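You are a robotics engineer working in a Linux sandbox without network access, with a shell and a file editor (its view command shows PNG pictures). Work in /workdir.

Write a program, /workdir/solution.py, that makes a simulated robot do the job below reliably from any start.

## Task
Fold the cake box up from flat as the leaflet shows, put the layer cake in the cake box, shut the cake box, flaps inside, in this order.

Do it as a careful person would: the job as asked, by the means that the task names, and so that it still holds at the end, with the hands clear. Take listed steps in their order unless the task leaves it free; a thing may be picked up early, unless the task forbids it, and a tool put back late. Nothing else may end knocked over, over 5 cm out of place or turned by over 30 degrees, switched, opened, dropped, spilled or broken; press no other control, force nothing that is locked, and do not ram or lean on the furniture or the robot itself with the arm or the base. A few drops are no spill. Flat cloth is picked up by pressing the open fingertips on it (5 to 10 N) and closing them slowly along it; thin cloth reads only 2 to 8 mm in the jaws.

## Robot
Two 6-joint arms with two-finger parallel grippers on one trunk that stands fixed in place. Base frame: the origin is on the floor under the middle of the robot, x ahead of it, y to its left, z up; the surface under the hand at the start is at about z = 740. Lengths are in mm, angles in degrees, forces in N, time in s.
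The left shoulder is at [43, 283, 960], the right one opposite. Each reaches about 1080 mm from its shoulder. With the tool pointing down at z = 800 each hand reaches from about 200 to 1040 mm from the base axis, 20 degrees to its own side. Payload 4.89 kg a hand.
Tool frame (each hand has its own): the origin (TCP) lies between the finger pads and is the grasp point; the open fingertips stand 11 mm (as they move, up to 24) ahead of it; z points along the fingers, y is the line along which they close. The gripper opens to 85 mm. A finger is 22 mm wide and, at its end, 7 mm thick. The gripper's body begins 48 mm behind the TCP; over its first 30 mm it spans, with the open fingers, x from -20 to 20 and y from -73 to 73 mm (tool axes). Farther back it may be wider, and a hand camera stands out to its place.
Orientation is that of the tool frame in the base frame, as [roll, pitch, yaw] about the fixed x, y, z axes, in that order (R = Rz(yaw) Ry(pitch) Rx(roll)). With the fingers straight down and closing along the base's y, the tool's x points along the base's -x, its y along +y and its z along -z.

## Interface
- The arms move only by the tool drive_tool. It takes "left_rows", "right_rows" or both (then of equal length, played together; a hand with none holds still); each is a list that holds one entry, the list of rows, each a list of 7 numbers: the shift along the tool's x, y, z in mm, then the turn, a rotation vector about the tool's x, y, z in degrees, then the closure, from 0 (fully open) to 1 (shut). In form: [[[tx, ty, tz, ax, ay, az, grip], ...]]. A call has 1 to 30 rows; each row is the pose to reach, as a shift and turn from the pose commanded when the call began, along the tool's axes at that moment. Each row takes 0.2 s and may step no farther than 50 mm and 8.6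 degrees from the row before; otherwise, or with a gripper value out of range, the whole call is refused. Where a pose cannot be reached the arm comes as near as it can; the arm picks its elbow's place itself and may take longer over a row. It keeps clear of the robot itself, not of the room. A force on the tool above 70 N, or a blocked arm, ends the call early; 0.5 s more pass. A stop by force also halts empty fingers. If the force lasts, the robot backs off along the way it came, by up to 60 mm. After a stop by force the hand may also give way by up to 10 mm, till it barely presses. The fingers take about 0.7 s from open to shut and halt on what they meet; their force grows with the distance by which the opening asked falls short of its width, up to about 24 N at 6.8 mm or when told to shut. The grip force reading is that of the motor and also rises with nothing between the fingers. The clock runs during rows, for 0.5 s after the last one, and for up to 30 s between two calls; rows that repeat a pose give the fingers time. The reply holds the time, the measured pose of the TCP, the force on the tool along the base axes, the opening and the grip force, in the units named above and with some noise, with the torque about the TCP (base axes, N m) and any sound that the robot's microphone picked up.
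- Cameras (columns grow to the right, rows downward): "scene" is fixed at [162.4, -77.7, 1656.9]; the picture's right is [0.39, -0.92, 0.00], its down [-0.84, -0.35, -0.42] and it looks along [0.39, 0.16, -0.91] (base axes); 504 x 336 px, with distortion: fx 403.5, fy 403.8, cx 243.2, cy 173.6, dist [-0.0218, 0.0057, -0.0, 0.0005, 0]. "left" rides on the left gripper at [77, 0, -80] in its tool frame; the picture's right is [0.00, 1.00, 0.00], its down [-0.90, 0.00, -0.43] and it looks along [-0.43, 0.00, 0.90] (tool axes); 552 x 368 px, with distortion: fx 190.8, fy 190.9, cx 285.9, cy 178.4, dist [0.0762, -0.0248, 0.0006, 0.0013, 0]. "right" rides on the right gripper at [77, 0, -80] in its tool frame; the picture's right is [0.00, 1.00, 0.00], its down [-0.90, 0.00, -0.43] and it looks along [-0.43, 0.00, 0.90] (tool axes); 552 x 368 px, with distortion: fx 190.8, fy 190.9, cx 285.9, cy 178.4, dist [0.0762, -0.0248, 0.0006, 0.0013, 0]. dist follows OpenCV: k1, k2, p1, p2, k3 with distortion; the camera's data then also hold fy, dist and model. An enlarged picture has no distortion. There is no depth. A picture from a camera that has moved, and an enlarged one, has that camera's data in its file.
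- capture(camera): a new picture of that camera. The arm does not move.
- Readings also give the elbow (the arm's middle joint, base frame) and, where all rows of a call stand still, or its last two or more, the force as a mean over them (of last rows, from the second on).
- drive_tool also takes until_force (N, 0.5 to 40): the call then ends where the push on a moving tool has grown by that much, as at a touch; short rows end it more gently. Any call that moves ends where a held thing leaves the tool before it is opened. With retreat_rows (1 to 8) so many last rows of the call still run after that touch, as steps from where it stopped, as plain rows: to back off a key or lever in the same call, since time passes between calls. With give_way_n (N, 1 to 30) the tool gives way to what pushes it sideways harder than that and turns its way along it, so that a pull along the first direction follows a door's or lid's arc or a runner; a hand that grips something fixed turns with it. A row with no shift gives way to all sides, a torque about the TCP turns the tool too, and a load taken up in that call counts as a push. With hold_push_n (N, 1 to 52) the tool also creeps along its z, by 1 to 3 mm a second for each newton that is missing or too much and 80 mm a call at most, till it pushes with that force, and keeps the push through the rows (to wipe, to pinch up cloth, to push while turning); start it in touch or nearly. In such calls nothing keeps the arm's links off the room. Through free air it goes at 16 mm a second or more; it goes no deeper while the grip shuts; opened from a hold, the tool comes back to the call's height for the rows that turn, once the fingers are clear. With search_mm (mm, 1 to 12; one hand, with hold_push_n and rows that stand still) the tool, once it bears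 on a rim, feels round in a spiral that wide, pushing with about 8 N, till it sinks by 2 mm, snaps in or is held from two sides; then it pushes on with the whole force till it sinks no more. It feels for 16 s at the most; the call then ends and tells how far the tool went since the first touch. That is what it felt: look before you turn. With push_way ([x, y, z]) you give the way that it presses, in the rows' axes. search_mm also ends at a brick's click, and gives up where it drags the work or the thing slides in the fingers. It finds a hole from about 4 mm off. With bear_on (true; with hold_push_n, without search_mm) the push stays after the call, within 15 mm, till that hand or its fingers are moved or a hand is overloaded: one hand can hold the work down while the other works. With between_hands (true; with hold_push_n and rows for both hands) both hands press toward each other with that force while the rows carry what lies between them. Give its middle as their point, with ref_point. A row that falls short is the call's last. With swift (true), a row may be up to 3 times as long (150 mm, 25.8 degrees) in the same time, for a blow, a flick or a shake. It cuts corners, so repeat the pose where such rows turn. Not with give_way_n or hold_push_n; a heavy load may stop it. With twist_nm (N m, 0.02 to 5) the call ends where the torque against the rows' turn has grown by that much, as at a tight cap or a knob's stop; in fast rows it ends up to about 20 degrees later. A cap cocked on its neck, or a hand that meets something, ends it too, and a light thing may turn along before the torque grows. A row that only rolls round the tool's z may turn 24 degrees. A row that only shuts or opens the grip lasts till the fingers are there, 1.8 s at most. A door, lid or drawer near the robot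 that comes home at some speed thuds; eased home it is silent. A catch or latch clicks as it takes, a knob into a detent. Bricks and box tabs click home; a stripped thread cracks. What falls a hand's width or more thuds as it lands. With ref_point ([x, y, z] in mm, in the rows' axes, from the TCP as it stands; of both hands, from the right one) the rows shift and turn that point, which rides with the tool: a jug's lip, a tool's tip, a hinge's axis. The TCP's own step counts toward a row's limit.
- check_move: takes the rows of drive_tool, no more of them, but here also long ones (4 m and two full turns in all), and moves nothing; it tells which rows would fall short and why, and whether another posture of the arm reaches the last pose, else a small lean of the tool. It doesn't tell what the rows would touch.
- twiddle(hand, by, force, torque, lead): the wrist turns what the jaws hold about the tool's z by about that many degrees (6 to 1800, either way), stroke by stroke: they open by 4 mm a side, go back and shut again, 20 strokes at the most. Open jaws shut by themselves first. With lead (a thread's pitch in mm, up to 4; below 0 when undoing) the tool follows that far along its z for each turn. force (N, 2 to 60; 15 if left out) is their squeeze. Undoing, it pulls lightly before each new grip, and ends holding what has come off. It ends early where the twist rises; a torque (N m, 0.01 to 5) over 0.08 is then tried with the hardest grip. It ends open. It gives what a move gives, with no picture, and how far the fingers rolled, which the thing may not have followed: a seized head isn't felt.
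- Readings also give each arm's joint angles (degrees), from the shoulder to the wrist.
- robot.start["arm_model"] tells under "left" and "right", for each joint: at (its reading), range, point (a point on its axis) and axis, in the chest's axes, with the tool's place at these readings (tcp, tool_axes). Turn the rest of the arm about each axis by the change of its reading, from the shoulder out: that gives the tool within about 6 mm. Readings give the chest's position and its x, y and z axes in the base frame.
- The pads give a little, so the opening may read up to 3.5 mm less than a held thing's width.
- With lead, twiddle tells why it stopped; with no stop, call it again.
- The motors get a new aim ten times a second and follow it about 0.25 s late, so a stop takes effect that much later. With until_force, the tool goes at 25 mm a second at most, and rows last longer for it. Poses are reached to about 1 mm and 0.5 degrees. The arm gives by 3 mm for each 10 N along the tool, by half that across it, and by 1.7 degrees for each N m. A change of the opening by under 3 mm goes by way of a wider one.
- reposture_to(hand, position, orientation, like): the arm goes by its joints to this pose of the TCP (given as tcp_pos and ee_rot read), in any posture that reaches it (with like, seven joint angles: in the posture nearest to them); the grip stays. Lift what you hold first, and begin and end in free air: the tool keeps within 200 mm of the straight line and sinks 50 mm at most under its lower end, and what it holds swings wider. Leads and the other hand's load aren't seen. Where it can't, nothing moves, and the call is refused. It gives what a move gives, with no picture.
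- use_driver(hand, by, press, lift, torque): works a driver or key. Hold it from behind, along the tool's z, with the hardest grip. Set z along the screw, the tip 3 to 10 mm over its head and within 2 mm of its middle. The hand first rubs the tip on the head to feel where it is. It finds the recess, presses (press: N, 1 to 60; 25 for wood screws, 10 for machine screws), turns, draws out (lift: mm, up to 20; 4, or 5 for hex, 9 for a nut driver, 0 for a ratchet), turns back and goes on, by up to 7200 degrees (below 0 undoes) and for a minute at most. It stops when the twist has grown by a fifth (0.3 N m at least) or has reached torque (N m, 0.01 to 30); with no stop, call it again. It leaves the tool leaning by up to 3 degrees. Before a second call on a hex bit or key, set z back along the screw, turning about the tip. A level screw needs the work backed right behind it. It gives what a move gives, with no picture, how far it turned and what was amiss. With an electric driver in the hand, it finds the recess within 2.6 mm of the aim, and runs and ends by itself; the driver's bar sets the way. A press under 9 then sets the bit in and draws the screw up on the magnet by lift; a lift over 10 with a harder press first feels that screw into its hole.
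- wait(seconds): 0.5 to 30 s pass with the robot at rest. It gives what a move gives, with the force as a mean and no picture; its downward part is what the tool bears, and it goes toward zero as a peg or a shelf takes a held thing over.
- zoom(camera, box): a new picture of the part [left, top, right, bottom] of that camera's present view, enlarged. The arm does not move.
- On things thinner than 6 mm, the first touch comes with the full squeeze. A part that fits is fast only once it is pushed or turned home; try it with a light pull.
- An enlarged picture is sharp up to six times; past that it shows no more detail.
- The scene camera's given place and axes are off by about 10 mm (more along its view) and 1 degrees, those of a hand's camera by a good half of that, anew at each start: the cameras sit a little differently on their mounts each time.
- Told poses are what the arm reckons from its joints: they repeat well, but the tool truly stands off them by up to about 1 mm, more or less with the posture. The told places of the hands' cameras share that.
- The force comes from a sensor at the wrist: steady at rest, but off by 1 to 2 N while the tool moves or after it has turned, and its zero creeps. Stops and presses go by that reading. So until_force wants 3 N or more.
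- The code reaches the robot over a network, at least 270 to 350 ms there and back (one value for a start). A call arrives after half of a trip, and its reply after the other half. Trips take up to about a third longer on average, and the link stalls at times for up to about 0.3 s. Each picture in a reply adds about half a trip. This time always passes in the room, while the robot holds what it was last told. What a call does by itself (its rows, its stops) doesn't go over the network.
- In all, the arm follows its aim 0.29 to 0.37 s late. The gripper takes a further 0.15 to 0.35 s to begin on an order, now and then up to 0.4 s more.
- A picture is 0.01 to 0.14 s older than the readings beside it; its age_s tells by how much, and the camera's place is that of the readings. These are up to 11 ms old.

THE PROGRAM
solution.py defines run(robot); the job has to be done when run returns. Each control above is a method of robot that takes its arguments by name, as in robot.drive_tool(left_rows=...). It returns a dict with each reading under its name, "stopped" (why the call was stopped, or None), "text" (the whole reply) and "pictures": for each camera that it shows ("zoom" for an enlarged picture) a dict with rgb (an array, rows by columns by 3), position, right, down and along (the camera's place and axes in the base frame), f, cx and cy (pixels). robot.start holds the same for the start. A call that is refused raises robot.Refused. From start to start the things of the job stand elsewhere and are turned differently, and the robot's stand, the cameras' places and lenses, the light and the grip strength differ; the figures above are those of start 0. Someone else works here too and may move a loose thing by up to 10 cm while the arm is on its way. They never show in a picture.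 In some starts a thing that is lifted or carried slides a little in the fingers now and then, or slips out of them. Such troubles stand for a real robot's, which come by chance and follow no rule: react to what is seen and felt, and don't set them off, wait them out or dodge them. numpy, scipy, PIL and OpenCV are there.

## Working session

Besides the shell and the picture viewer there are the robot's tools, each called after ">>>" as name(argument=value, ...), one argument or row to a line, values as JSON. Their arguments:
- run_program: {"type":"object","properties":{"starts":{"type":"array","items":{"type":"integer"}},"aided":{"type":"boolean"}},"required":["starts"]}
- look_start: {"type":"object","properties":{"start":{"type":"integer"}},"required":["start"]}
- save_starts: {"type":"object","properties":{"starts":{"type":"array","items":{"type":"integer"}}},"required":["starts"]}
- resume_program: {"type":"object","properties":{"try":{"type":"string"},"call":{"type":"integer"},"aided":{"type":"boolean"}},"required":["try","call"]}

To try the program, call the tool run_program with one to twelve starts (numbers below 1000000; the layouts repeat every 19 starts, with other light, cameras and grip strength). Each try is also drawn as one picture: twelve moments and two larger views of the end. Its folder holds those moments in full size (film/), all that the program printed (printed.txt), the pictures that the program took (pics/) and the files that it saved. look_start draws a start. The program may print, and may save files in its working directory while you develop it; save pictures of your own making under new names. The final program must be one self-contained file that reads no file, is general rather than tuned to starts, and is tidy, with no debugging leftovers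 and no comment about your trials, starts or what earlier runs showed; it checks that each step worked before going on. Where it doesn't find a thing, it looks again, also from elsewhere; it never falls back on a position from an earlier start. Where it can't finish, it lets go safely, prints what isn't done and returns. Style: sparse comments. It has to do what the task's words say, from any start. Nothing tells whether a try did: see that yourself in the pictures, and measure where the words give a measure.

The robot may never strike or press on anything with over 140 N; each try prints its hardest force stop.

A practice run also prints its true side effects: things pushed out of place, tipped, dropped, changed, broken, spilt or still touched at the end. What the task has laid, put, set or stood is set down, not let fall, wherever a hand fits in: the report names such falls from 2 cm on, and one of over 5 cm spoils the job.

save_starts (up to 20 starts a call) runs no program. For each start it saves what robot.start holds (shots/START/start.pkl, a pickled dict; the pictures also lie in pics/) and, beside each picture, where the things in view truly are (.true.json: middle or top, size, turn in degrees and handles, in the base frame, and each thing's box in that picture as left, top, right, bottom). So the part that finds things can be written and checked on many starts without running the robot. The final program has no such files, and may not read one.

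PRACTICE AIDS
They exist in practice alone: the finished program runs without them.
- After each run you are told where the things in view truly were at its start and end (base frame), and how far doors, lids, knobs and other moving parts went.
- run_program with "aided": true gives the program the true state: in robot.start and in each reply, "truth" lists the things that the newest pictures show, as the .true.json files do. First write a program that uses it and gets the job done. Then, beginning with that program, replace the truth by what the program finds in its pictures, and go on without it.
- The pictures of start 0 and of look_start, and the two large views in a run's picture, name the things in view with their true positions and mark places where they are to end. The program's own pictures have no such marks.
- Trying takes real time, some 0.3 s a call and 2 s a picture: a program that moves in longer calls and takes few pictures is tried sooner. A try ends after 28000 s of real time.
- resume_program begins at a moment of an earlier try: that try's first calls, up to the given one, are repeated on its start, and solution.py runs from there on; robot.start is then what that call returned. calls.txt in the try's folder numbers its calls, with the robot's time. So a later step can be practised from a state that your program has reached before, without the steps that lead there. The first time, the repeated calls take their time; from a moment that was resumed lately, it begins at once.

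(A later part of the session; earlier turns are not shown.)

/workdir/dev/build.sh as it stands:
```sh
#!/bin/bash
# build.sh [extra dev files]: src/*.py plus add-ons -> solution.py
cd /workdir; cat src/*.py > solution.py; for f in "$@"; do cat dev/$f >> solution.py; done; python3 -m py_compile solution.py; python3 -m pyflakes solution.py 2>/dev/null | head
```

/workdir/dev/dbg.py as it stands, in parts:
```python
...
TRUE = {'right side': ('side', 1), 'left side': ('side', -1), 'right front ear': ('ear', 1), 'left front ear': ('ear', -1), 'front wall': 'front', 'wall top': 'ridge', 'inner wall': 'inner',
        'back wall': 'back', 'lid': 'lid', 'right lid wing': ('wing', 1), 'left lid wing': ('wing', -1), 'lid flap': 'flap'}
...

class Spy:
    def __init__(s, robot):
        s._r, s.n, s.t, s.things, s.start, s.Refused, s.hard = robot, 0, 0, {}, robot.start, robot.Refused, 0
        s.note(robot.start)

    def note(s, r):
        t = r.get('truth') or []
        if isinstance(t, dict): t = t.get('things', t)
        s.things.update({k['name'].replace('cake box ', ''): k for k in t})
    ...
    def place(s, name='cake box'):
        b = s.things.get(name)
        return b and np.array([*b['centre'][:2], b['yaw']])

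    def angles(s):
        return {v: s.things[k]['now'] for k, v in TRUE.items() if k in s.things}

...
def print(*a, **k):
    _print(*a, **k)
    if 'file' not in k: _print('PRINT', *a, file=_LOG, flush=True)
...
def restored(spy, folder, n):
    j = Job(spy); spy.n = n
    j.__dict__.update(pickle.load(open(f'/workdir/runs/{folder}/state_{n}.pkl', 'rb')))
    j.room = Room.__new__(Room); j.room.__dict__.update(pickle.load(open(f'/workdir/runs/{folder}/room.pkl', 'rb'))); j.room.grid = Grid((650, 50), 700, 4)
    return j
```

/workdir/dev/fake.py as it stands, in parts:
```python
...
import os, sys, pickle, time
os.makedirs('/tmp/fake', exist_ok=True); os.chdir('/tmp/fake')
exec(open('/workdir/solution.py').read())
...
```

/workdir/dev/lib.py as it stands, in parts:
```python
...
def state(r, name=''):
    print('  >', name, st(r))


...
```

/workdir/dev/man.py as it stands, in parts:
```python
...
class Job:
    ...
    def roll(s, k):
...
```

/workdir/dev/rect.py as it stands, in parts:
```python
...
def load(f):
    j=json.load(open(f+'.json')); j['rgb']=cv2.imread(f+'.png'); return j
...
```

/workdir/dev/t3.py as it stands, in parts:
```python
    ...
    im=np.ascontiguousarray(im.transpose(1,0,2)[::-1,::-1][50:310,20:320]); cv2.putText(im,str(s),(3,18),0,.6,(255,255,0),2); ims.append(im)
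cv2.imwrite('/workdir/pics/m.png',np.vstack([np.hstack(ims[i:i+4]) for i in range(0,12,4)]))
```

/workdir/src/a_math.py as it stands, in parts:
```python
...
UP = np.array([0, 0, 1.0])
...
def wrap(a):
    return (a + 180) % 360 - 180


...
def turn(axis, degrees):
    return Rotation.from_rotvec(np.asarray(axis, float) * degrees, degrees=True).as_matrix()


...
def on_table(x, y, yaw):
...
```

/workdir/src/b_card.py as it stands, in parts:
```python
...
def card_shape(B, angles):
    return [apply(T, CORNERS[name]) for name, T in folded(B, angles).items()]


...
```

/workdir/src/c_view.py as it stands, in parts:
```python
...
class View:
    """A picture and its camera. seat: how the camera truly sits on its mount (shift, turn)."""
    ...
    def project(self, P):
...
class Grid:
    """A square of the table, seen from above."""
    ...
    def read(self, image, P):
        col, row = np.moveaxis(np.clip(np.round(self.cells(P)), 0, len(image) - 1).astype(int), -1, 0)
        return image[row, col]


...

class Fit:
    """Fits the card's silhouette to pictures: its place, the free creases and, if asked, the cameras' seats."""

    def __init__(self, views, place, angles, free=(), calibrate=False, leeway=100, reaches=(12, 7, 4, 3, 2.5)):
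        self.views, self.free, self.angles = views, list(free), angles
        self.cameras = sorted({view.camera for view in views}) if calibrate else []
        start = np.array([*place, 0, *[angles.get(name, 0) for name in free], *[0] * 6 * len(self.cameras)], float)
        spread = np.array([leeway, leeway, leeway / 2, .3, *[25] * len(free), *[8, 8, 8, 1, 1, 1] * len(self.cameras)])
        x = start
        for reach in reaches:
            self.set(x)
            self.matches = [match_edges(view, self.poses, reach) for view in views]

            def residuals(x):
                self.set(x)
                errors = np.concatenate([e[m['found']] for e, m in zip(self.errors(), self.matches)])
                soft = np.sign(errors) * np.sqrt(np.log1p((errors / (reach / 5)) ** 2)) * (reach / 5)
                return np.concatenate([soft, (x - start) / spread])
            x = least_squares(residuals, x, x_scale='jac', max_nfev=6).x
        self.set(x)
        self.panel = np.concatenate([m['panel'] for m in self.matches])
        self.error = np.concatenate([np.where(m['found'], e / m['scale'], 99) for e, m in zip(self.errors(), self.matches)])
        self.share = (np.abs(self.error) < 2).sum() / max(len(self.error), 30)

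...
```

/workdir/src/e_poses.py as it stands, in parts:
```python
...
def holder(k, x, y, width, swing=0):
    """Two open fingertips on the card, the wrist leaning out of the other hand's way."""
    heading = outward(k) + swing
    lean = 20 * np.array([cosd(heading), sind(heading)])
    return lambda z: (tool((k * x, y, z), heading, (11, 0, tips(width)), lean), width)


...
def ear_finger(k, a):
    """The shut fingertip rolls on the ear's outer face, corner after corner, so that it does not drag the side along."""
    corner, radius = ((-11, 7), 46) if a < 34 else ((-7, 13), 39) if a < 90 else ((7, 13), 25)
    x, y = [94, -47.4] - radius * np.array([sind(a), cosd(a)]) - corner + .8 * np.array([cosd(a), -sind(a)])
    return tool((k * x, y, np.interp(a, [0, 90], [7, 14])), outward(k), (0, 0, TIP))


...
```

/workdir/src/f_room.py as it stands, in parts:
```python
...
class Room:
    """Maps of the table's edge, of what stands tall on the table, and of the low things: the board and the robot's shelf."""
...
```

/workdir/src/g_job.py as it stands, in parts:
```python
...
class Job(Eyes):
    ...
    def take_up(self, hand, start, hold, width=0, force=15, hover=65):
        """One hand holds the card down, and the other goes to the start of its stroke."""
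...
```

>>> run_program(
  starts=[18,0,7,13],
  aided=true,
)

```text
start 18: the program ran to its end; ended at 416 s after 239 calls; force stops 0; side effects: none; picture: runs/045_start18/film.png
truly, at the start (base frame, mm): cake box middle [515.0, 159.0, 741.0], turned 94.0 degrees; layer cake middle [536.0, -103.0, 767.0], turned 105.0 degrees; cake box inside top [514.0, 159.0, 742.0], turned 94.0 degrees; cake board middle [536.0, -103.0, 746.0], turned 101.0 degrees; cake box left side middle [524.0, 47.0, 741.0], turned to -0.0 degrees (shut 90.0, open 0.0); cake box left front ear middle [598.0, 53.0, 741.0], turned to -0.0 degrees (shut 90.0, open 0.0); cake box right front ear middle [580.0, 276.0, 741.0], turned to -0.0 degrees (shut 90.0, open 0.0); cake box right side middle [506.0, 271.0, 741.0], turned to -0.0 degrees (shut 90.0, open 0.0); cake box left lid wing middle [383.0, 46.0, 741.0], turned to 0.0 degrees (shut 90.0, open 0.0); box leaflet middle [830.0, 229.0, 873.0], turned -84.0 degrees; cake box front wall middle [586.0, 164.0, 741.0], turned to -0.0 degrees (shut 90.0, open 0.0); cake box wall top middle [609.0, 166.0, 741.0], turned to -0.0 degrees (shut 90.0, open 0.0); cake box inner wall middle [632.0, 168.0, 741.0], turned to -0.0 degrees (shut 90.0, open 0.0); cake box back wall middle [445.0, 153.0, 741.0], turned to 0.0 degrees (shut 90.0, open 0.0); cake box right lid wing middle [367.0, 250.0, 741.0], turned to 0.0 degrees (shut 90.0, open 0.0); cake box lid middle [378.0, 148.0, 741.0], turned to 0.0 degrees (shut 90.0, open 0.0)
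truly, at the end (base frame, mm): cake box middle [545.0, 185.0, 741.0], turned 84.0 degrees; layer cake middle [536.0, -103.0, 767.0], turned 105.0 degrees; cake box inside top [544.0, 185.0, 742.0], turned 84.0 degrees; cake box right side middle [554.0, 275.0, 762.0], turned to 89.3 degrees (shut 90.0, open 0.0); cake box left side middle [536.0, 94.0, 762.0], turned to 89.3 degrees (shut 90.0, open 0.0); cake box wall top middle [592.0, 180.0, 783.0], turned to 90.7 degrees (shut 90.0, open 0.0); cake box left lid wing middle [395.0, 101.0, 752.0], turned to 44.3 degrees (shut 90.0, open 0.0); cake box right lid wing middle [415.0, 296.0, 752.0], turned to 44.5 degrees (shut 90.0, open 0.0); cake box inner wall middle [589.0, 180.0, 762.0], turned to 88.3 degrees (shut 90.0, open 0.0); cake box front wall middle [594.0, 180.0, 762.0], turned to 89.3 degrees (shut 90.0, open 0.0); cake box back wall middle [474.0, 192.0, 741.0], turned to -0.2 degrees (shut 90.0, open 0.0); cake box lid middle [408.0, 198.0, 741.0], turned to 0.1 degrees (shut 90.0, open 0.0); cake box lid flap middle [345.0, 205.0, 741.0], turned to 0.1 degrees (shut 90.0, open 0.0); cake board middle [536.0, -103.0, 746.0], turned 101.0 degrees; box leaflet middle [830.0, 229.0, 873.0], turned -84.0 degrees
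truly, parts that move: cake box left side turns from 90 (shut) to 0 (open) degrees: -0 at the start, -0 to 156.3 on the way, 89.3 at the end; cake box left front ear turns from 90 (shut) to 0 (open) degrees: -0 at the start, -47.9 to 147.9 on the way, 89.5 at the end; cake box right front ear turns from 90 (shut) to 0 (open) degrees: -0 at the start, -51.9 to 144 on the way, 89.5 at the end; cake box right side turns from 90 (shut) to 0 (open) degrees: -0 at the start, -0 to 157.4 on the way, 89.3 at the end; cake box left lid wing turns from 90 (shut) to 0 (open) degrees: 0 at the start, 0 to 88.3 on the way, 44.3 at the end; cake box front wall turns from 90 (shut) to 0 (open) degrees: -0 at the start, -0.2 to 90.7 on the way, 89.3 at the end; cake box wall top turns from 90 (shut) to 0 (open) degrees: -0 at the start, -0 to 92.8 on the way, 90.7 at the end; cake box inner wall turns from 90 (shut) to 0 (open) degrees: -0 at the start, -0 to 149.1 on the way, 88.3 at the end
Not done: creasing the lid's flap and what comes after it (it did not work in four attempts).

start 0: the program ran to its end; ended at 154 s after 90 calls; force stops 0; side effects: none; picture: runs/045_start0/film.png
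truly, at the start (base frame, mm): cake box middle [437.0, 150.0, 741.0], turned -40.0 degrees; layer cake middle [497.0, -134.0, 767.0], turned -42.0 degrees; cake box inside top [437.0, 151.0, 742.0], turned -40.0 degrees; cake board middle [497.0, -134.0, 746.0], turned -46.0 degrees; cake box lid middle [525.0, 256.0, 741.0], turned to 0.0 degrees (shut 90.0, open 0.0); cake box back wall middle [482.0, 204.0, 741.0], turned to 0.0 degrees (shut 90.0, open 0.0); cake box lid flap middle [566.0, 304.0, 741.0], turned to 0.0 degrees (shut 90.0, open 0.0); cake box right lid wing middle [606.0, 192.0, 741.0], turned to 0.0 degrees (shut 90.0, open 0.0); cake box left lid wing middle [449.0, 324.0, 741.0], turned to 0.0 degrees (shut 90.0, open 0.0); cake box right front ear middle [474.0, 22.0, 741.0], turned to -0.0 degrees (shut 90.0, open 0.0); cake box right side middle [522.0, 78.0, 741.0], turned to -0.0 degrees (shut 90.0, open 0.0); cake box left side middle [351.0, 223.0, 741.0], turned to -0.0 degrees (shut 90.0, open 0.0); box leaflet middle [782.0, 163.0, 873.0], turned -97.0 degrees; cake box front wall middle [391.0, 96.0, 741.0], turned to -0.0 degrees (shut 90.0, open 0.0); cake box wall top middle [376.0, 78.0, 741.0], turned to -0.0 degrees (shut 90.0, open 0.0); cake box left front ear middle [303.0, 166.0, 741.0], turned to -0.0 degrees (shut 90.0, open 0.0)
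truly, at the end (base frame, mm): cake box middle [492.0, 165.0, 741.0], turned 90.0 degrees; layer cake middle [497.0, -134.0, 767.0], turned -42.0 degrees; cake box inside top [490.0, 165.0, 742.0], turned 90.0 degrees; cake box left side middle [492.0, 71.0, 762.0], turned to 82.0 degrees (shut 90.0, open 0.0); cake box right side middle [491.0, 259.0, 762.0], turned to 81.9 degrees (shut 90.0, open 0.0); cake box right front ear middle [563.0, 271.0, 760.0], turned to -26.3 degrees (shut 90.0, open 0.0); cake box left front ear middle [563.0, 59.0, 760.0], turned to -26.8 degrees (shut 90.0, open 0.0); cake box back wall middle [421.0, 165.0, 741.0], turned to 0.0 degrees (shut 90.0, open 0.0); cake box left lid wing middle [351.0, 62.0, 741.0], turned to 0.1 degrees (shut 90.0, open 0.0); cake box right lid wing middle [351.0, 267.0, 741.0], turned to 0.0 degrees (shut 90.0, open 0.0); cake box lid middle [354.0, 165.0, 741.0], turned to 0.1 degrees (shut 90.0, open 0.0); cake box front wall middle [562.0, 165.0, 741.0], turned to 0.0 degrees (shut 90.0, open 0.0); cake box wall top middle [586.0, 165.0, 741.0], turned to 0.0 degrees (shut 90.0, open 0.0); cake box inner wall middle [609.0, 165.0, 741.0], turned to -0.0 degrees (shut 90.0, open 0.0); cake box lid flap middle [291.0, 164.0, 741.0], turned to -0.0 degrees (shut 90.0, open 0.0); cake board middle [497.0, -134.0, 746.0], turned -46.0 degrees
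truly, parts that move: cake box lid turns from 90 (shut) to 0 (open) degrees: 0 at the start, 0 to 0.1 on the way, 0.1 at the end; cake box back wall turns from 90 (shut) to 0 (open) degrees: 0 at the start, 0 to 0.2 on the way, 0 at the end; cake box lid flap turns from 90 (shut) to 0 (open) degrees: 0 at the start, 0 to 0 on the way, -0 at the end; cake box right lid wing turns from 90 (shut) to 0 (open) degrees: 0 at the start, 0 to 0 on the way, 0 at the end; cake box left lid wing turns from 90 (shut) to 0 (open) degrees: 0 at the start, 0 to 0.1 on the way, 0.1 at the end; cake box right front ear turns from 90 (shut) to 0 (open) degrees: -0 at the start, -44.3 to -0 on the way, -26.3 at the end; cake box right side turns from 90 (shut) to 0 (open) degrees: -0 at the start, -0 to 155.5 on the way, 81.9 at the end; cake box left side turns from 90 (shut) to 0 (open) degrees: -0 at the start, -0 to 155.7 on the way, 82 at the end
folding the ears in: the holding finger found nothing to press on
folding the ears in: the holding finger found nothing to press on
folding the ears in: the holding finger found nothing to press on
folding the ears in: the holding finger found nothing to press on
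Not done: folding the ears in and what comes after it (it did not work in four attempts).

start 7: the program ran to its end; ended at 270 s after 157 calls; force stops 0; side effects: none; picture: runs/045_start7/film.png
truly, at the start (base frame, mm): cake box middle [406.0, 194.0, 741.0], turned -108.0 degrees; layer cake middle [422.0, -131.0, 767.0], turned 176.0 degrees; cake box inside top [407.0, 193.0, 742.0], turned -108.0 degrees; cake box right lid wing middle [507.0, 52.0, 741.0], turned to 0.0 degrees (shut 90.0, open 0.0); cake board middle [422.0, -131.0, 746.0], turned 172.0 degrees; cake box lid flap middle [597.0, 131.0, 741.0], turned to 0.0 degrees (shut 90.0, open 0.0); box leaflet middle [730.0, 160.0, 873.0], turned -90.0 degrees; cake box lid middle [537.0, 151.0, 741.0], turned to 0.0 degrees (shut 90.0, open 0.0); cake box right side middle [371.0, 87.0, 741.0], turned to -0.0 degrees (shut 90.0, open 0.0); cake box back wall middle [473.0, 172.0, 741.0], turned to 0.0 degrees (shut 90.0, open 0.0); cake box left side middle [441.0, 300.0, 741.0], turned to -0.0 degrees (shut 90.0, open 0.0); cake box left lid wing middle [572.0, 247.0, 741.0], turned to 0.0 degrees (shut 90.0, open 0.0); cake box left front ear middle [371.0, 323.0, 741.0], turned to -0.0 degrees (shut 90.0, open 0.0); cake box right front ear middle [301.0, 111.0, 741.0], turned to -0.0 degrees (shut 90.0, open 0.0); cake box front wall middle [339.0, 216.0, 741.0], turned to -0.0 degrees (shut 90.0, open 0.0); cake box wall top middle [317.0, 223.0, 741.0], turned to -0.0 degrees (shut 90.0, open 0.0)
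truly, at the end (base frame, mm): cake box middle [448.0, 125.0, 741.0], turned 67.0 degrees; layer cake middle [422.0, -131.0, 767.0], turned 176.0 degrees; cake box inside top [447.0, 126.0, 742.0], turned 67.0 degrees; cake box left side middle [409.0, 37.0, 761.0], turned to 73.8 degrees (shut 90.0, open 0.0); cake box right side middle [487.0, 215.0, 761.0], turned to 71.8 degrees (shut 90.0, open 0.0); cake box left front ear middle [468.0, 39.0, 768.0], turned to 77.4 degrees (shut 90.0, open 0.0); cake box right front ear middle [526.0, 171.0, 769.0], turned to 76.2 degrees (shut 90.0, open 0.0); cake box inner wall middle [519.0, 95.0, 788.0], turned to 73.5 degrees (shut 90.0, open 0.0); cake box back wall middle [383.0, 154.0, 741.0], turned to 0.0 degrees (shut 90.0, open 0.0); cake box left lid wing middle [278.0, 87.0, 741.0], turned to 0.2 degrees (shut 90.0, open 0.0); cake box right lid wing middle [360.0, 275.0, 741.0], turned to 0.3 degrees (shut 90.0, open 0.0); cake box wall top middle [526.0, 92.0, 768.0], turned to 6.8 degrees (shut 90.0, open 0.0); cake box front wall middle [509.0, 99.0, 754.0], turned to 37.1 degrees (shut 90.0, open 0.0); cake box lid middle [322.0, 180.0, 741.0], turned to 0.2 degrees (shut 90.0, open 0.0); cake box lid flap middle [264.0, 205.0, 741.0], turned to -0.0 degrees (shut 90.0, open 0.0); cake board middle [422.0, -131.0, 746.0], turned 172.0 degrees
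truly, parts that move: cake box right lid wing turns from 90 (shut) to 0 (open) degrees: 0 at the start, 0 to 0.3 on the way, 0.3 at the end; cake box lid flap turns from 90 (shut) to 0 (open) degrees: 0 at the start, 0 to 0 on the way, -0 at the end; cake box lid turns from 90 (shut) to 0 (open) degrees: 0 at the start, 0 to 0.4 on the way, 0.2 at the end; cake box right side turns from 90 (shut) to 0 (open) degrees: -0 at the start, -0 to 156.4 on the way, 71.8 at the end; cake box back wall turns from 90 (shut) to 0 (open) degrees: 0 at the start, 0 to 0.3 on the way, 0 at the end; cake box left side turns from 90 (shut) to 0 (open) degrees: -0 at the start, -0 to 156.9 on the way, 73.8 at the end; cake box left lid wing turns from 90 (shut) to 0 (open) degrees: 0 at the start, 0 to 0.2 on the way, 0.2 at the end; cake box left front ear turns from 90 (shut) to 0 (open) degrees: -0 at the start, -50.8 to 147.2 on the way, 77.4 at the end
locking the front wall: the box is no longer where it was
locking the front wall: the box is no longer where it was
locking the front wall: the box is no longer where it was
locking the front wall: the box is no longer where it was
Not done: locking the front wall and what comes after it (it did not work in four attempts).

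start 13: the program ran to its end; ended at 69 s after 73 calls; force stops 0; side effects: none; picture: runs/045_start13/film.png
truly, at the start (base frame, mm): cake box middle [779.0, 71.0, 741.0], turned -141.0 degrees; layer cake middle [625.0, -81.0, 767.0], turned -49.0 degrees; cake box inside top [780.0, 70.0, 742.0], turned -141.0 degrees; cake box inner wall middle [706.0, 162.0, 741.0], turned to -0.0 degrees (shut 90.0, open 0.0); cake box wall top middle [720.0, 144.0, 741.0], turned to -0.0 degrees (shut 90.0, open 0.0); cake box left front ear middle [819.0, 199.0, 741.0], turned to -0.0 degrees (shut 90.0, open 0.0); cake board middle [625.0, -81.0, 746.0], turned -53.0 degrees; cake box front wall middle [735.0, 126.0, 741.0], turned to -0.0 degrees (shut 90.0, open 0.0); cake box left side middle [866.0, 142.0, 741.0], turned to -0.0 degrees (shut 90.0, open 0.0); cake box right front ear middle [646.0, 59.0, 741.0], turned to -0.0 degrees (shut 90.0, open 0.0); cake box right side middle [692.0, 1.0, 741.0], turned to -0.0 degrees (shut 90.0, open 0.0); cake box right lid wing middle [788.0, -102.0, 741.0], turned to 0.0 degrees (shut 90.0, open 0.0); cake box back wall middle [824.0, 16.0, 741.0], turned to 0.0 degrees (shut 90.0, open 0.0); cake box lid middle [866.0, -36.0, 741.0], turned to 0.0 degrees (shut 90.0, open 0.0)
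truly, at the end (base frame, mm): cake box middle [780.0, 71.0, 741.0], turned -141.0 degrees; layer cake middle [625.0, -81.0, 767.0], turned -49.0 degrees; cake box inside top [780.0, 71.0, 742.0], turned -141.0 degrees; cake box left side middle [853.0, 131.0, 762.0], turned to 81.5 degrees (shut 90.0, open 0.0); cake box left front ear middle [816.0, 193.0, 760.0], turned to -24.2 degrees (shut 90.0, open 0.0); cake box right lid wing middle [788.0, -102.0, 741.0], turned to -0.0 degrees (shut 90.0, open 0.0); cake box front wall middle [735.0, 126.0, 741.0], turned to 0.0 degrees (shut 90.0, open 0.0); cake box wall top middle [720.0, 144.0, 741.0], turned to -0.0 degrees (shut 90.0, open 0.0); cake box back wall middle [824.0, 17.0, 741.0], turned to 0.0 degrees (shut 90.0, open 0.0); cake box lid middle [866.0, -35.0, 741.0], turned to -0.0 degrees (shut 90.0, open 0.0); cake box inner wall middle [706.0, 162.0, 741.0], turned to -0.0 degrees (shut 90.0, open 0.0); cake box right side middle [693.0, 1.0, 741.0], turned to 0.1 degrees (shut 90.0, open 0.0); cake box lid flap middle [906.0, -84.0, 741.0], turned to -0.0 degrees (shut 90.0, open 0.0); cake board middle [625.0, -81.0, 746.0], turned -53.0 degrees; cake box right front ear middle [646.0, 59.0, 741.0], turned to 0.0 degrees (shut 90.0, open 0.0); cake box left lid wing middle [948.0, 27.0, 741.0], turned to -0.0 degrees (shut 90.0, open 0.0)
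truly, parts that move: cake box inner wall turns from 90 (shut) to 0 (open) degrees: -0 at the start, -0 to -0 on the way, -0 at the end; cake box wall top turns from 90 (shut) to 0 (open) degrees: -0 at the start, -0 to -0 on the way, -0 at the end; cake box left front ear turns from 90 (shut) to 0 (open) degrees: -0 at the start, -39.1 to -0 on the way, -24.2 at the end; cake box front wall turns from 90 (shut) to 0 (open) degrees: -0 at the start, -0 to -0 on the way, 0 at the end; cake box left side turns from 90 (shut) to 0 (open) degrees: -0 at the start, -0 to 154.3 on the way, 81.5 at the end; cake box right front ear turns from 90 (shut) to 0 (open) degrees: -0 at the start, -0 to -0 on the way, 0 at the end; cake box right side turns from 90 (shut) to 0 (open) degrees: -0 at the start, -0 to 0.1 on the way, 0.1 at the end; cake box right lid wing turns from 90 (shut) to 0 (open) degrees: 0 at the start, 0 to 0 on the way, -0 at the end
folding up the sides: the box cannot be led to where both hands reach it
folding up the sides: the box cannot be led to where both hands reach it
folding up the sides: the box cannot be led to where both hands reach it
folding up the sides: the box cannot be led to where both hands reach it
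Not done: folding up the sides and what comes after it (it did not work in four attempts).
```

```bash
cd /workdir; cut -c1-190 runs/045_start18/log.txt | head -90
```

```text
survey #9 t12 [513.7 157.8 94.3] err[-1.1 1.3 0.3] sh0.99 cake [533.2 -103.5 105.2] err[0.2 2.8 0.2]
    goal [537.7 181.8 84.0] lack -11
fold_side [1, 'left', 0, 0] #10
    glance lr err[-0.6 2.0 0.2] sh0.86 n462
    glance l err[-0.7 1.7 0.2] sh1.00 n156
    catch edge -0.2 d -2.2 z -1.4 f[6.8 -0.2 2.7]
  look #26 t41 [513.7 158.0 94.3] err[0.1 1.3 0.3] sh0.96 s+=85/83 e+=-31/-30 s-=1/0
    goal [537.7 182.0 84.0] lack -11
slide [] #26
    glance l err[0.3 1.3 0.3] sh0.95 n168
  look #36 t64 [537.7 182.9 84.0] err[-0.3 1.3 0.0] sh0.94 s+=85/83 e+=-31/-30 s-=1/0
fold_side [-1, 'right'] #36
    glance lr err[-0.2 1.3 0.0] sh0.90 n416
    glance r err[-0.5 1.9 0.1] sh0.91 n160
    catch edge -0.6 d -2.2 z -0.7 f[-6.2 -0.9 2.7]
  look #51 t89 [537.8 182.7 84.0] err[-0.6 2.2 0.0] sh0.88 s+=78/83 e+=-30/-30 s-=86/82 e-=-29/-28
fold_ear [1] #51
    glance lr err[-0.4 2.8 -0.1] sh0.84 n522
    glance l err[0.4 2.6 -0.1] sh0.93 n166
  look #64 t110 [537.7 182.3 83.9] err[-0.9 2.2 -0.1] sh0.97 s+=76/75 e+=75/75 s-=87/82 e-=-28/-28
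fold_ear [-1] #64
    glance lr err[-0.1 2.2 -0.1] sh0.88 n441
    glance r err[0.2 3.4 -0.1] sh0.86 n167
  look #77 t132 [537.8 182.7 83.9] err[-0.6 2.1 -0.1] sh0.93 s+=76/75 e+=78/75 s-=78/74 e-=114/78
hook_inner [] #77
    glance lr err[-0.2 3.0 -0.1] sh0.96 n397
    glance l err[0.2 2.7 -0.0] sh0.98 n127
    catch edge 0.9 d -2.2 z -1.8 f[0.6 -7.8 1.0]
  look #93 t162 [536.9 183.4 84.2] err[-0.8 2.0 0.2] sh0.98 s+=76/74 e+=78/75 s-=79/73 e-=77/78 ridge=6/4 inner=78/78
raise_front [] #93
    glance lr err[-1.0 2.0 0.0] sh0.95 n382
    glance l err[0.1 1.3 -0.0] sh0.96 n113
    catch edge 0.7 d -2.2 z 0.8 f[0.3 -7.6 1.5]
  look #109 t190 [536.6 184.0 84.4] err[-0.3 2.4 -0.6] sh0.90 s+=75/74 e+=78/75 s-=75/74 e-=83/78 ridge=6/4 inner=68/78 front=43/35
lock_front [] #109
    glance lr err[-0.4 3.3 -0.6] sh0.65 n511
    glance l err[-1.5 -4.4 -0.8] sh0.66 n245
      #127 drive_tool: heard: click, click
  look #135 t234 [542.2 183.6 84.3] err[-0.6 1.7 0.3] sh0.97 s+=86/89 e+=90/90 s-=93/89 e-=90/90 ridge=92/91 inner=87/88 front=88/89
crease_wing [1] #135
    glance lr err[-1.2 1.9 0.0] sh0.87 n495
    glance l err[-2.1 0.6 0.0] sh0.81 n224
    catch edge 1.1 d -2.2 z -0.5 f[9.7 0.1 1.9]
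  look #149 t257 [542.9 183.5 84.3] err[-0.6 1.0 0.3] sh0.99 w+=48/45
crease_wing [-1] #149
    glance lr err[-0.4 1.1 0.3] sh0.98 n418
    glance r err[-0.2 1.4 0.3] sh1.00 n167
    catch edge 0.1 d -2.2 z -0.1 f[-9.7 -0.5 3.8]
  look #164 t281 [542.9 183.8 84.2] err[-0.3 1.1 0.2] sh0.95 w+=47/45 w-=49/44
crease_flap [] #164
    glance lr err[-0.5 1.1 0.3] sh0.98 n337
    glance r err[-0.1 2.0 0.2] sh1.00 n92
    catch edge 1.9 d -2.2 z -6.2 f[-1.5 12.1 3.4]
  look #182 t313 [543.2 184.2 84.3] err[0.1 0.8 0.3] sh0.98 w+=47/45 w-=48/44 flap=2/0
crease_flap [] #182
    glance lr err[0.2 0.9 0.3] sh0.98 n338
    glance r err[-0.1 3.4 0.2] sh1.00 n92
    catch edge 1.9 d -2.2 z -6.4 f[-0.7 12.0 3.6]
  look #201 t347 [543.4 183.9 84.2] err[-0.2 1.6 0.2] sh0.95 w+=47/45 w-=48/44 flap=1/0
crease_flap [] #201
    glance lr err[-0.2 2.0 0.2] sh0.98 n334
    glance r err[0.2 3.0 0.2] sh1.00 n92
    catch edge 2.2 d -2.2 z -6.0 f[-1.1 13.4 3.4]
  look #220 t381 [543.5 183.9 84.2] err[-0.2 1.5 0.2] sh0.96 w+=46/45 w-=48/44 flap=1/0
crease_flap [] #220
    glance lr err[0.1 1.7 0.3] sh0.98 n336
    glance r err[0.1 3.0 0.1] sh1.00 n90
    catch edge 2.3 d -2.2 z -6.2 f[-1.6 13.1 3.8]
  look #239 t415 [543.5 184.2 84.2] err[-1.0 1.4 0.2] sh0.97 w+=47/44 w-=48/44 flap=1/0
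PRINT Not done: creasing the lid's flap and what comes after it (it did not work in four attempts).
end #239 t415 s+=89 s-=89 e+=90 e-=90 front=89 ridge=91 inner=88 w+=44 w-=44
```

```bash
cd /workdir; for s in 0 7 13; do echo == $s; cut -c1-220 runs/045_start$s/log.txt | head -$([ $s = 7 ] && echo 48 || echo 24); done
```

```text
== 0
survey #9 t12 [436.8 149.9 319.9] err[-0.1 -0.2 -0.1] sh1.00 cake [496.3 -133.8 137.5] err[-0.6 -0.3 -0.5]
    goal [490.8 161.9 90.0] lack -4
fold_side [1, 'right', 0, 0] #10
    glance lr err[0.4 0.1 -0.1] sh0.98 n419
    glance r err[-0.9 -0.4 -0.2] sh1.00 n171
    catch edge 0.1 d -3.4 z -0.7 f[7.4 -1.5 2.3]
  look #27 t45 [436.9 150.3 319.9] err[0.4 -0.6 -0.1] sh1.00 s+=85/82 e+=-26/-27 s-=1/0
    goal [490.9 162.3 90.0] lack -4
slide [] #27
    glance l err[1.5 -1.3 0.1] sh0.91 n173
  look #38 t73 [490.2 163.9 90.2] err[-0.1 0.8 0.2] sh0.99 s+=80/82 e+=-26/-27 s-=-0/0
fold_side [-1, 'right'] #38
    glance lr err[-0.7 0.2 0.1] sh0.98 n415
    glance r err[0.2 0.8 0.2] sh1.00 n141
    catch edge -0.4 d -3.4 z -0.1 f[-6.5 0.3 5.5]
  look #54 t100 [490.4 164.6 90.2] err[-0.4 1.6 0.2] sh0.96 s+=80/82 e+=-26/-26 s-=85/82 e-=-28/-27
fold_ear [1] #54
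    glance lr err[-0.1 1.3 0.1] sh0.99 n410
PRINT folding the ears in: the holding finger found nothing to press on
  look #63 t113 [490.4 164.3 90.2] err[-0.7 0.6 0.2] sh0.94 s+=82/82 e+=-27/-26 s-=80/82 e-=-27/-27
fold_ear [1] #63
    glance lr err[-0.1 -0.1 0.2] sh0.99 n418
PRINT folding the ears in: the holding finger found nothing to press on
  look #72 t126 [490.4 164.3 90.1] err[-0.7 0.6 0.1] sh0.96 s+=82/82 e+=-27/-26 s-=80/82 e-=-26/-27
== 7
survey #9 t12 [405.9 194.1 251.8] err[-0.0 -0.1 -0.2] sh1.00 cake [419.6 -128.4 176.0] err[2.6 -2.4 0.0]
    goal [447.9 122.1 66.0] lack -2
fold_side [1, 'right', 0, 0] #10
    glance lr err[0.7 -0.4 -0.2] sh0.96 n413
    glance r err[-0.0 -1.0 -0.4] sh1.00 n160
    catch edge -0.5 d -2.2 z -0.2 f[6.7 0.1 2.2]
  look #25 t41 [406.3 194.5 251.8] err[0.3 0.4 -0.2] sh0.92 s+=85/82 e+=-28/-27 s-=0/0
    goal [448.3 122.5 66.0] lack -2
slide [] #25
    glance r err[-1.9 -0.3 -0.4] sh0.99 n189
  look #36 t70 [446.8 125.1 66.1] err[0.6 1.5 0.1] sh0.97 s+=85/82 e+=-27/-27 s-=0/0
fold_side [-1, 'right'] #36
    glance lr err[-0.2 1.7 0.1] sh0.96 n405
    glance r err[0.2 2.3 0.2] sh1.00 n161
    catch edge -0.2 d -2.2 z -0.7 f[-7.6 0.2 3.7]
  look #51 t95 [447.1 125.7 66.0] err[1.2 1.5 0.0] sh0.91 s+=79/82 e+=-26/-27 s-=87/82 e-=-29/-28
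fold_ear [1] #51
    glance lr err[1.1 1.7 -0.1] sh0.96 n440
    glance l err[0.3 1.0 0.2] sh0.97 n192
  look #64 t116 [447.1 125.5 66.0] err[-0.3 1.9 0.0] sh0.95 s+=75/74 e+=111/76 s-=87/83 e-=-28/-28
fold_ear [-1] #64
    glance lr err[-0.6 1.8 0.1] sh0.94 n431
    glance r err[-0.7 2.7 -0.1] sh0.99 n178
  look #77 t138 [447.3 126.1 66.1] err[0.3 2.0 0.1] sh0.91 s+=76/74 e+=111/76 s-=81/76 e-=75/78
hook_inner [] #77
    glance lr err[0.3 2.0 -0.1] sh0.93 n399
    glance l err[0.1 1.5 0.1] sh0.98 n121
    catch edge 0.1 d -2.2 z -2.3 f[0.3 -6.2 1.0]
  look #95 t172 [446.5 126.5 66.3] err[0.7 2.0 0.3] sh0.96 s+=76/73 e+=106/76 s-=81/76 e-=78/78 ridge=6/7 inner=79/75
raise_front [] #95
    glance lr err[0.9 1.3 0.1] sh0.82 n396
    glance l err[1.2 0.6 0.1] sh0.87 n127
    catch edge -1.0 d -3.4 z -1.4 f[0.9 -7.9 1.0]
  look #113 t204 [446.1 126.8 66.6] err[1.0 2.4 -0.4] sh0.94 s+=74/72 e+=105/76 s-=76/74 e-=83/78 ridge=6/7 inner=59/74 front=51/37
lock_front [] #113
    glance lr err[0.9 3.4 -0.5] sh0.61 n540
    glance FAILED #119 the box is no longer where it was share 0.42 err[0.1 0.1 0.0] was err[-0.0 3.0 -0.5] s+=72 s-=74 e+=76 e-=78 front=37 ridge=7 inner=74
PRINT locking the front wall: the box is no longer where it was
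  look #124 t220 [445.8 126.7 66.5] err[-0.2 2.3 -0.5] sh0.93 s+=73/72 e+=108/76 s-=77/74 e-=107/78 ridge=6/7 inner=62/74 front=49/37
lock_front [] #124
    glance lr err[-0.1 3.0 -0.4] sh0.64 n523
    glance FAILED #130 the box is no longer where it was share 0.55 err[-1.8 -9.5 -0.4] was err[-0.1 3.0 -0.4] s+=72 s-=74 e+=76 e-=78 front=37 ridge=7 inner=74
PRINT locking the front wall: the box is no longer where it was
  look #135 t236 [445.7 126.4 66.4] err[0.4 2.6 -0.6] sh0.93 s+=73/72 e+=110/76 s-=79/74 e-=107/78 ridge=6/7 inner=61/74 front=50/37
lock_front [] #135
    glance lr err[0.5 3.2 -0.5] sh0.62 n536
    glance FAILED #141 the box is no longer where it was share 0.56 err[-2.2 -9.1 -0.4] was err[-0.4 2.8 -0.5] s+=72 s-=74 e+=76 e-=78 front=37 ridge=7 inner=74
PRINT locking the front wall: the box is no longer where it was
== 13
survey #9 t12 [779.3 71.1 218.9] err[-0.3 0.1 -0.1] sh0.98 cake [624.5 -79.1 130.8] err[-1.8 0.9 -0.2]
    goal [737.3 173.1 32.0] lack 21
fold_side [-1, 'left', 0, 0] #10
    glance lr err[0.6 -1.5 -0.3] sh0.86 n410
    glance l err[0.6 0.2 0.1] sh0.99 n178
    catch edge 0.5 d -2.2 z -0.6 f[-7.5 1.4 -0.3]
  look #25 t40 [779.7 71.1 218.9] err[0.2 -0.3 -0.1] sh0.99 s-=83/82 e-=-23/-24 s+=0/0
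    goal [737.7 173.1 32.0] lack 21
slide [] #25
      #26 check_move: left hand would fall short: row 19, 20, 21, 22 (row 19: joint 6 at its end (1 is at the shoulder); short by 6.0 mm and 60.0 degrees; another posture of the arm reaches th
      #27 check_move: left hand would fall short: row 6, 7, 8, 9, 10, 11, 12, 13, 14 (row 6: joint 6 at its end (1 is at the shoulder); short by 3.0 mm and 82.0 degrees; another posture of the
      #28 check_move: left hand would fall short: row 6, 7, 8, 9, 10, 11, 12, 13, 14, 15 (row 6: joint 6 at its end (1 is at the shoulder); short by 3.0 mm and 82.0 degrees; another posture of
      #29 check_move: left hand would fall short: row 19, 20, 21, 22, 23 (row 19: joint 6 at its end (1 is at the shoulder); short by 39.0 mm and 23.0 degrees; another posture of the arm reach
      #30 check_move: right hand would fall short: row 4, 5, 6, 7, 8, 9, 10, 11, 12, 13, 14 (row 4: joint 3 at its end (1 is at the shoulder); short by 32.0 mm and 6.0 degrees; another posture
      #31 check_move: right hand would fall short: row 4, 5, 6, 7, 8, 9, 10, 11, 12, 13 (row 4: joint 3 at its end (1 is at the shoulder); short by 31.0 mm and 20.0 degrees; another posture of
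      #32 check_move: right hand would fall short: row 4, 5, 6, 7, 8, 9, 10, 11, 12, 13, 14, 15 (row 4: joint 3 at its end (1 is at the shoulder); short by 31.0 mm and 20.0 degrees; another po
      #33 check_move: right hand would fall short: row 4, 5, 6, 7, 8, 9, 10, 11, 12, 13, 14, 15, 16, 17 (row 4: joint 3 at its end (1 is at the shoulder); short by 32.0 mm and 6.0 degrees; ano
PRINT folding up the sides: the box cannot be led to where both hands reach it
  look #37 t48 [779.8 71.3 218.9] err[-0.0 -0.3 -0.1] sh0.99 s-=83/82 e-=-22/-24 s+=0/0
    goal [737.8 173.3 32.0] lack 21
slide [] #37
      #38 check_move: left hand would fall short: row 19, 20, 21, 22 (row 19: joint 6 at its end (1 is at the shoulder); short by 6.0 mm and 60.0 degrees; another posture of the arm reaches th
      #39 check_move: left hand would fall short: row 6, 7, 8, 9, 10, 11, 12, 13, 14 (row 6: joint 6 at its end (1 is at the shoulder); short by 2.0 mm and 82.0 degrees; another posture of the
      #40 check_move: left hand would fall short: row 6, 7, 8, 9, 10, 11, 12, 13, 14, 15 (row 6: joint 6 at its end (1 is at the shoulder); short by 2.0 mm and 82.0 degrees; another posture of
```

```bash
cd /workdir; cat > dev/off.py <<'EOF'
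"""offline helpers"""
import os, sys, pickle, time
os.makedirs('/tmp/fake', exist_ok=True); os.chdir('/tmp/fake')
import glob
exec(''.join(open(f).read() for f in sorted(glob.glob('/workdir/src/*.py'))))
_d = open('/workdir/dev/dbg.py').read()
exec(_d[_d.index('TRUE ='):_d.index('class Spy')])
np.set_printoptions(precision=1, suppress=True, linewidth=170)
def shots(folder):
    S = pickle.load(open(f'/workdir/runs/{folder}/shots.pkl', 'rb'))
    for s in S:
        s['pic']['rgb'] = cv2.imdecode(s['pic']['rgb'], 1)
        b = s['things'].get('cake box'); s['tp'] = b and np.array([*b['centre'][:2], b['yaw']], float)
        s['ta'] = {v: s['things'][k]['now'] for k, v in TRUE.items() if k in s['things']}
    return {s['n']: s for s in S}
view = lambda s, seat=None: View(s['pic'], s['camera'], s['seat'] if seat is None else seat)
def err(p, t):
    d = turn(UP, -t[2]) @ [*(p - t)[:2], 0]; return np.array([d[0], d[1], wrap(p[2] - t[2])])
def overlay(v, place, angles, size=500, extra=(), plain=False):
    shape = card_shape(on_table(*place), angles); uv = v.project(np.vstack(shape)); lo, hi = np.maximum(uv.min(0), 0), np.minimum(uv.max(0), v.red.shape[::-1])
    c, w = (lo + hi) / 2, (hi - lo).max() / 2 + 12; k = size / (2 * w)
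    M = np.array([[k, 0, (w - c[0]) * k], [0, k, (w - c[1]) * k]]); im = cv2.warpAffine(np.ascontiguousarray(v.pic['rgb'][:, :, ::-1]), M, (size, size), flags=cv2.INTER_CUBIC)
    for P in ([] if plain else list(shape) + list(extra)):
        ring = np.linspace(P, np.roll(P, -1, 0), 4, endpoint=False).transpose(1, 0, 2).reshape(-1, 3)
        cv2.polylines(im, [np.int32((v.project(ring) * k + M[:, 2]) * 8)], True, (0, 255, 0), 1, cv2.LINE_AA, 3)
    return im
def sheet(ims, cols):
    ims = list(ims); ims += [ims[0] * 0] * (-len(ims) % cols)
    cv2.imwrite('/workdir/pics/m.png', np.vstack([np.hstack(ims[i:i + cols]) for i in range(0, len(ims), cols)]))
def room_of(folder):
    r = Room.__new__(Room); r.__dict__.update(pickle.load(open(f'/workdir/runs/{folder}/room.pkl', 'rb'))); r.grid = Grid((650, 50), 700, 4); return r
EOF
cat > /tmp/q.py <<'EOF'
exec(open('/workdir/dev/off.py').read())
S=shots('045_start7'); print([n for n in S if 105<n<122])
sheet([overlay(view(S[n]),S[n]['tp'],S[n]['ta']) for n in (112,113,115,116,119,77)],3)
EOF
python3 /tmp/q.py
```

```text
[112, 113, 115, 116, 119]
```

View /workdir/pics/m.png

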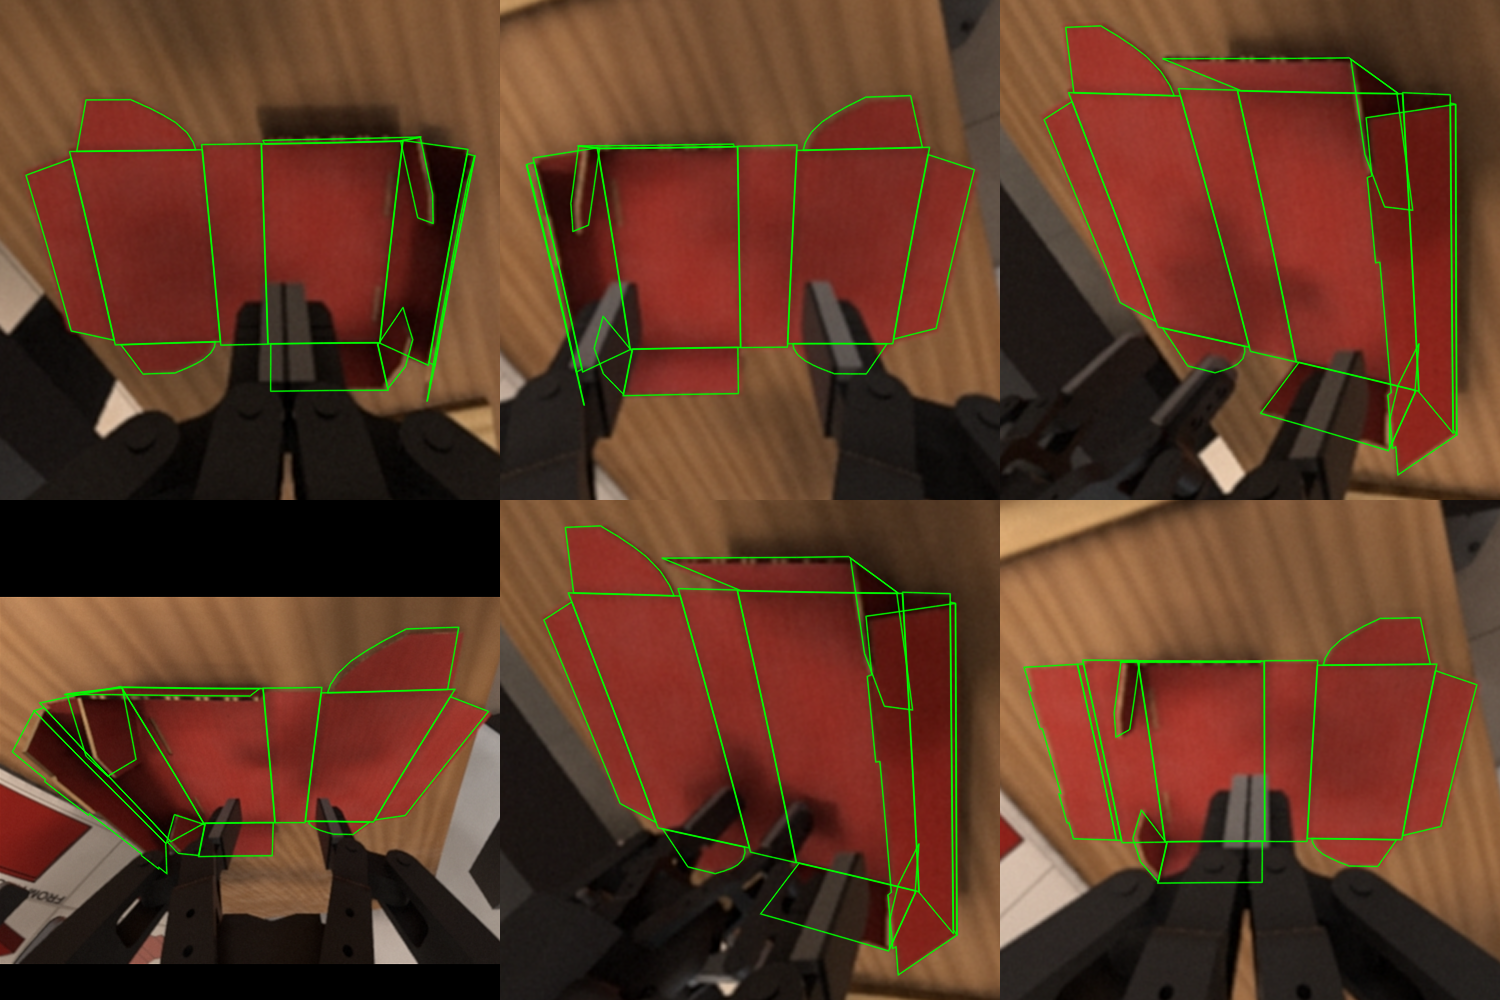

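```bash
cd /workdir; python3 - <<'EOF'
p='src/c_view.py'; s=open(p).read()
s=s.replace("*[25] * len(free), *[8, 8, 8, 1, 1, 1]","*[ASPREAD] * len(free), *[8, 8, 8, 1, 1, 1]")
s=s.replace("class Fit:","ASPREAD = 2\n\n\nclass Fit:")
open(p,'w').write(s)
EOF
cat > /tmp/q.py <<'EOF'
exec(open('/workdir/dev/off.py').read())
rng=np.random.default_rng(0)
G=[]
for f in ('045_start7','045_start18','045_start0'):
    S=shots(f); ns=[n for n in S if n>10]
    groups=[]
    for n in ns:
        if groups and groups[-1][-1]==n-1: groups[-1].append(n)
        else: groups.append([n])
    for g in groups[:24]:
        s=S[g[-1]]; ta={k:a for k,a in s['ta'].items() if abs(a)>2}
        G.append((f,g,[view(S[n]) for n in g],s['tp'],ta,{k:a+rng.normal()*3 for k,a in ta.items()},S[g[0]]['pic']['position'][2]>1010))
for ASPREAD in (25,4,2,1):
    for kind in ('look','two','one'):
        E=[];A=[];SH=[]
        for f,g,V,tp,ta,ea,high in G:
            if kind!=('look' if high else 'two' if len(g)==2 else 'one'): continue
            fit=Fit(V,tp+[1,1,.3],ea,[k for k in ea if k!='ridge'],leeway=100 if high else 6,reaches=(10,6,3,2.5))
            E.append(err(fit.place,tp)); SH.append(fit.share); A+= [fit.angles[k]-ta[k] for k in ea]
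        print(ASPREAD,kind,len(E),'mean',np.mean(E,0),'sd',np.std(E,0),'max',np.abs(E).max(0),f'ang sd {np.std(A):.1f} max {np.abs(A).max():.0f} share min {min(SH):.2f} mean {np.mean(SH):.2f}')
EOF
python3 /tmp/q.py; grep -n "" runs/045_start0/calls.txt | sed -n 54,64p
```

```text
25 look 23 mean [-0.1  1.5  0. ] sd [0.6 0.7 0.2] max [1.2 2.5 0.6] ang sd 7.9 max 34 share min 0.88 mean 0.95
25 two 22 mean [-0.1  1.8 -0.1] sd [0.6 1.1 0.2] max [1.2 3.5 0.7] ang sd 4.2 max 26 share min 0.86 mean 0.94
25 one 19 mean [-0.1  1.3 -0.1] sd [0.7 1.3 0.2] max [2.  3.5 0.6] ang sd 3.0 max 8 share min 0.90 mean 0.97
4 look 23 mean [-0.1  1.6  0. ] sd [0.6 0.8 0.2] max [1.2 2.9 0.6] ang sd 3.2 max 12 share min 0.88 mean 0.95
4 two 22 mean [-0.1  1.8 -0. ] sd [0.6 1.1 0.2] max [1.2 3.4 0.7] ang sd 2.7 max 8 share min 0.85 mean 0.94
4 one 19 mean [-0.1  1.3 -0.1] sd [0.7 1.3 0.2] max [2.  3.5 0.6] ang sd 2.5 max 8 share min 0.89 mean 0.97
2 look 23 mean [-0.2  1.7  0. ] sd [0.6 1.  0.2] max [1.1 4.1 0.7] ang sd 2.7 max 9 share min 0.88 mean 0.94
2 two 22 mean [-0.1  1.7 -0. ] sd [0.6 1.1 0.2] max [1.2 3.4 0.7] ang sd 2.5 max 8 share min 0.86 mean 0.94
2 one 19 mean [-0.1  1.3 -0.1] sd [0.7 1.3 0.2] max [2.  3.4 0.6] ang sd 2.5 max 7 share min 0.88 mean 0.97
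1 look 23 mean [-0.2  1.8  0. ] sd [0.6 1.1 0.3] max [1.1 5.  0.6] ang sd 2.9 max 9 share min 0.86 mean 0.93
1 two 22 mean [-0.1  1.7 -0.1] sd [0.6 1.1 0.2] max [1.2 3.4 0.7] ang sd 2.7 max 9 share min 0.85 mean 0.93
1 one 19 mean [-0.1  1.3 -0.1] sd [0.7 1.3 0.2] max [2.  3.4 0.5] ang sd 2.6 max 7 share min 0.79 mean 0.95
54:54 100.6 s capture
55:55 103.8 s drive_tool
56:56 104.1 s capture
57:57 104.6 s capture
58:58 106.2 s drive_tool
59:59 108.4 s drive_tool
60:60 110.1 s drive_tool
61:61 113.2 s drive_tool
62:62 113.5 s capture
63:63 114.0 s capture
64:64 117.1 s drive_tool
```

```bash
cd /workdir; cat > /tmp/q2.py <<'EOF'
exec(open('/workdir/dev/off.py').read())
S=shots('045_start0'); print([(n,S[n]['camera']) for n in S if 53<n<64])
ims=[S[n]['pic']['rgb'][:,:,::-1] for n in (56,57)]
sheet(ims,2)
EOF
python3 /tmp/q2.py; ls runs/045_start0/film
```

```text
[(54, 'right'), (56, 'left'), (57, 'right'), (62, 'left'), (63, 'right')]
00_0s.png
01_16s.png
02_28s.png
03_39s.png
04_52s.png
05_73s.png
06_86s.png
07_100s.png
08_113s.png
09_126s.png
10_143s.png
11_154s.png
```

```bash
cd /workdir; sed -i 's/\*\[ASPREAD\] \* len(free)/*[3.5] * len(free)/; /^ASPREAD = 2/,+2d' src/c_view.py; cat > dev/r.py <<'EOF'
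def resume(spy):
    j = restored(spy, '045_start0', 54)
    A = j.arms
    plain = A.bear
    def bear(hand, force):
        print('zero', A.zero[hand], 'z', A.place(hand)[2, 3], A.state[hand + '_joint angles'])
        try: plain(hand, force)
        finally: print('after', A.state[hand + '_force'], 'z', A.place(hand)[2, 3], A.state['text'][-300:])
    A.bear = bear
    try: j.take_up('left', ear_finger(1, -55), holder(-1, 50, 55, 50))
    except Failed as e: print(e)
    r = spy.wait(seconds=2); print(r['right_force'], r['right_tcp_pos'])
EOF
dev/build.sh dbg.py r.py
```

```text
(no output)
```

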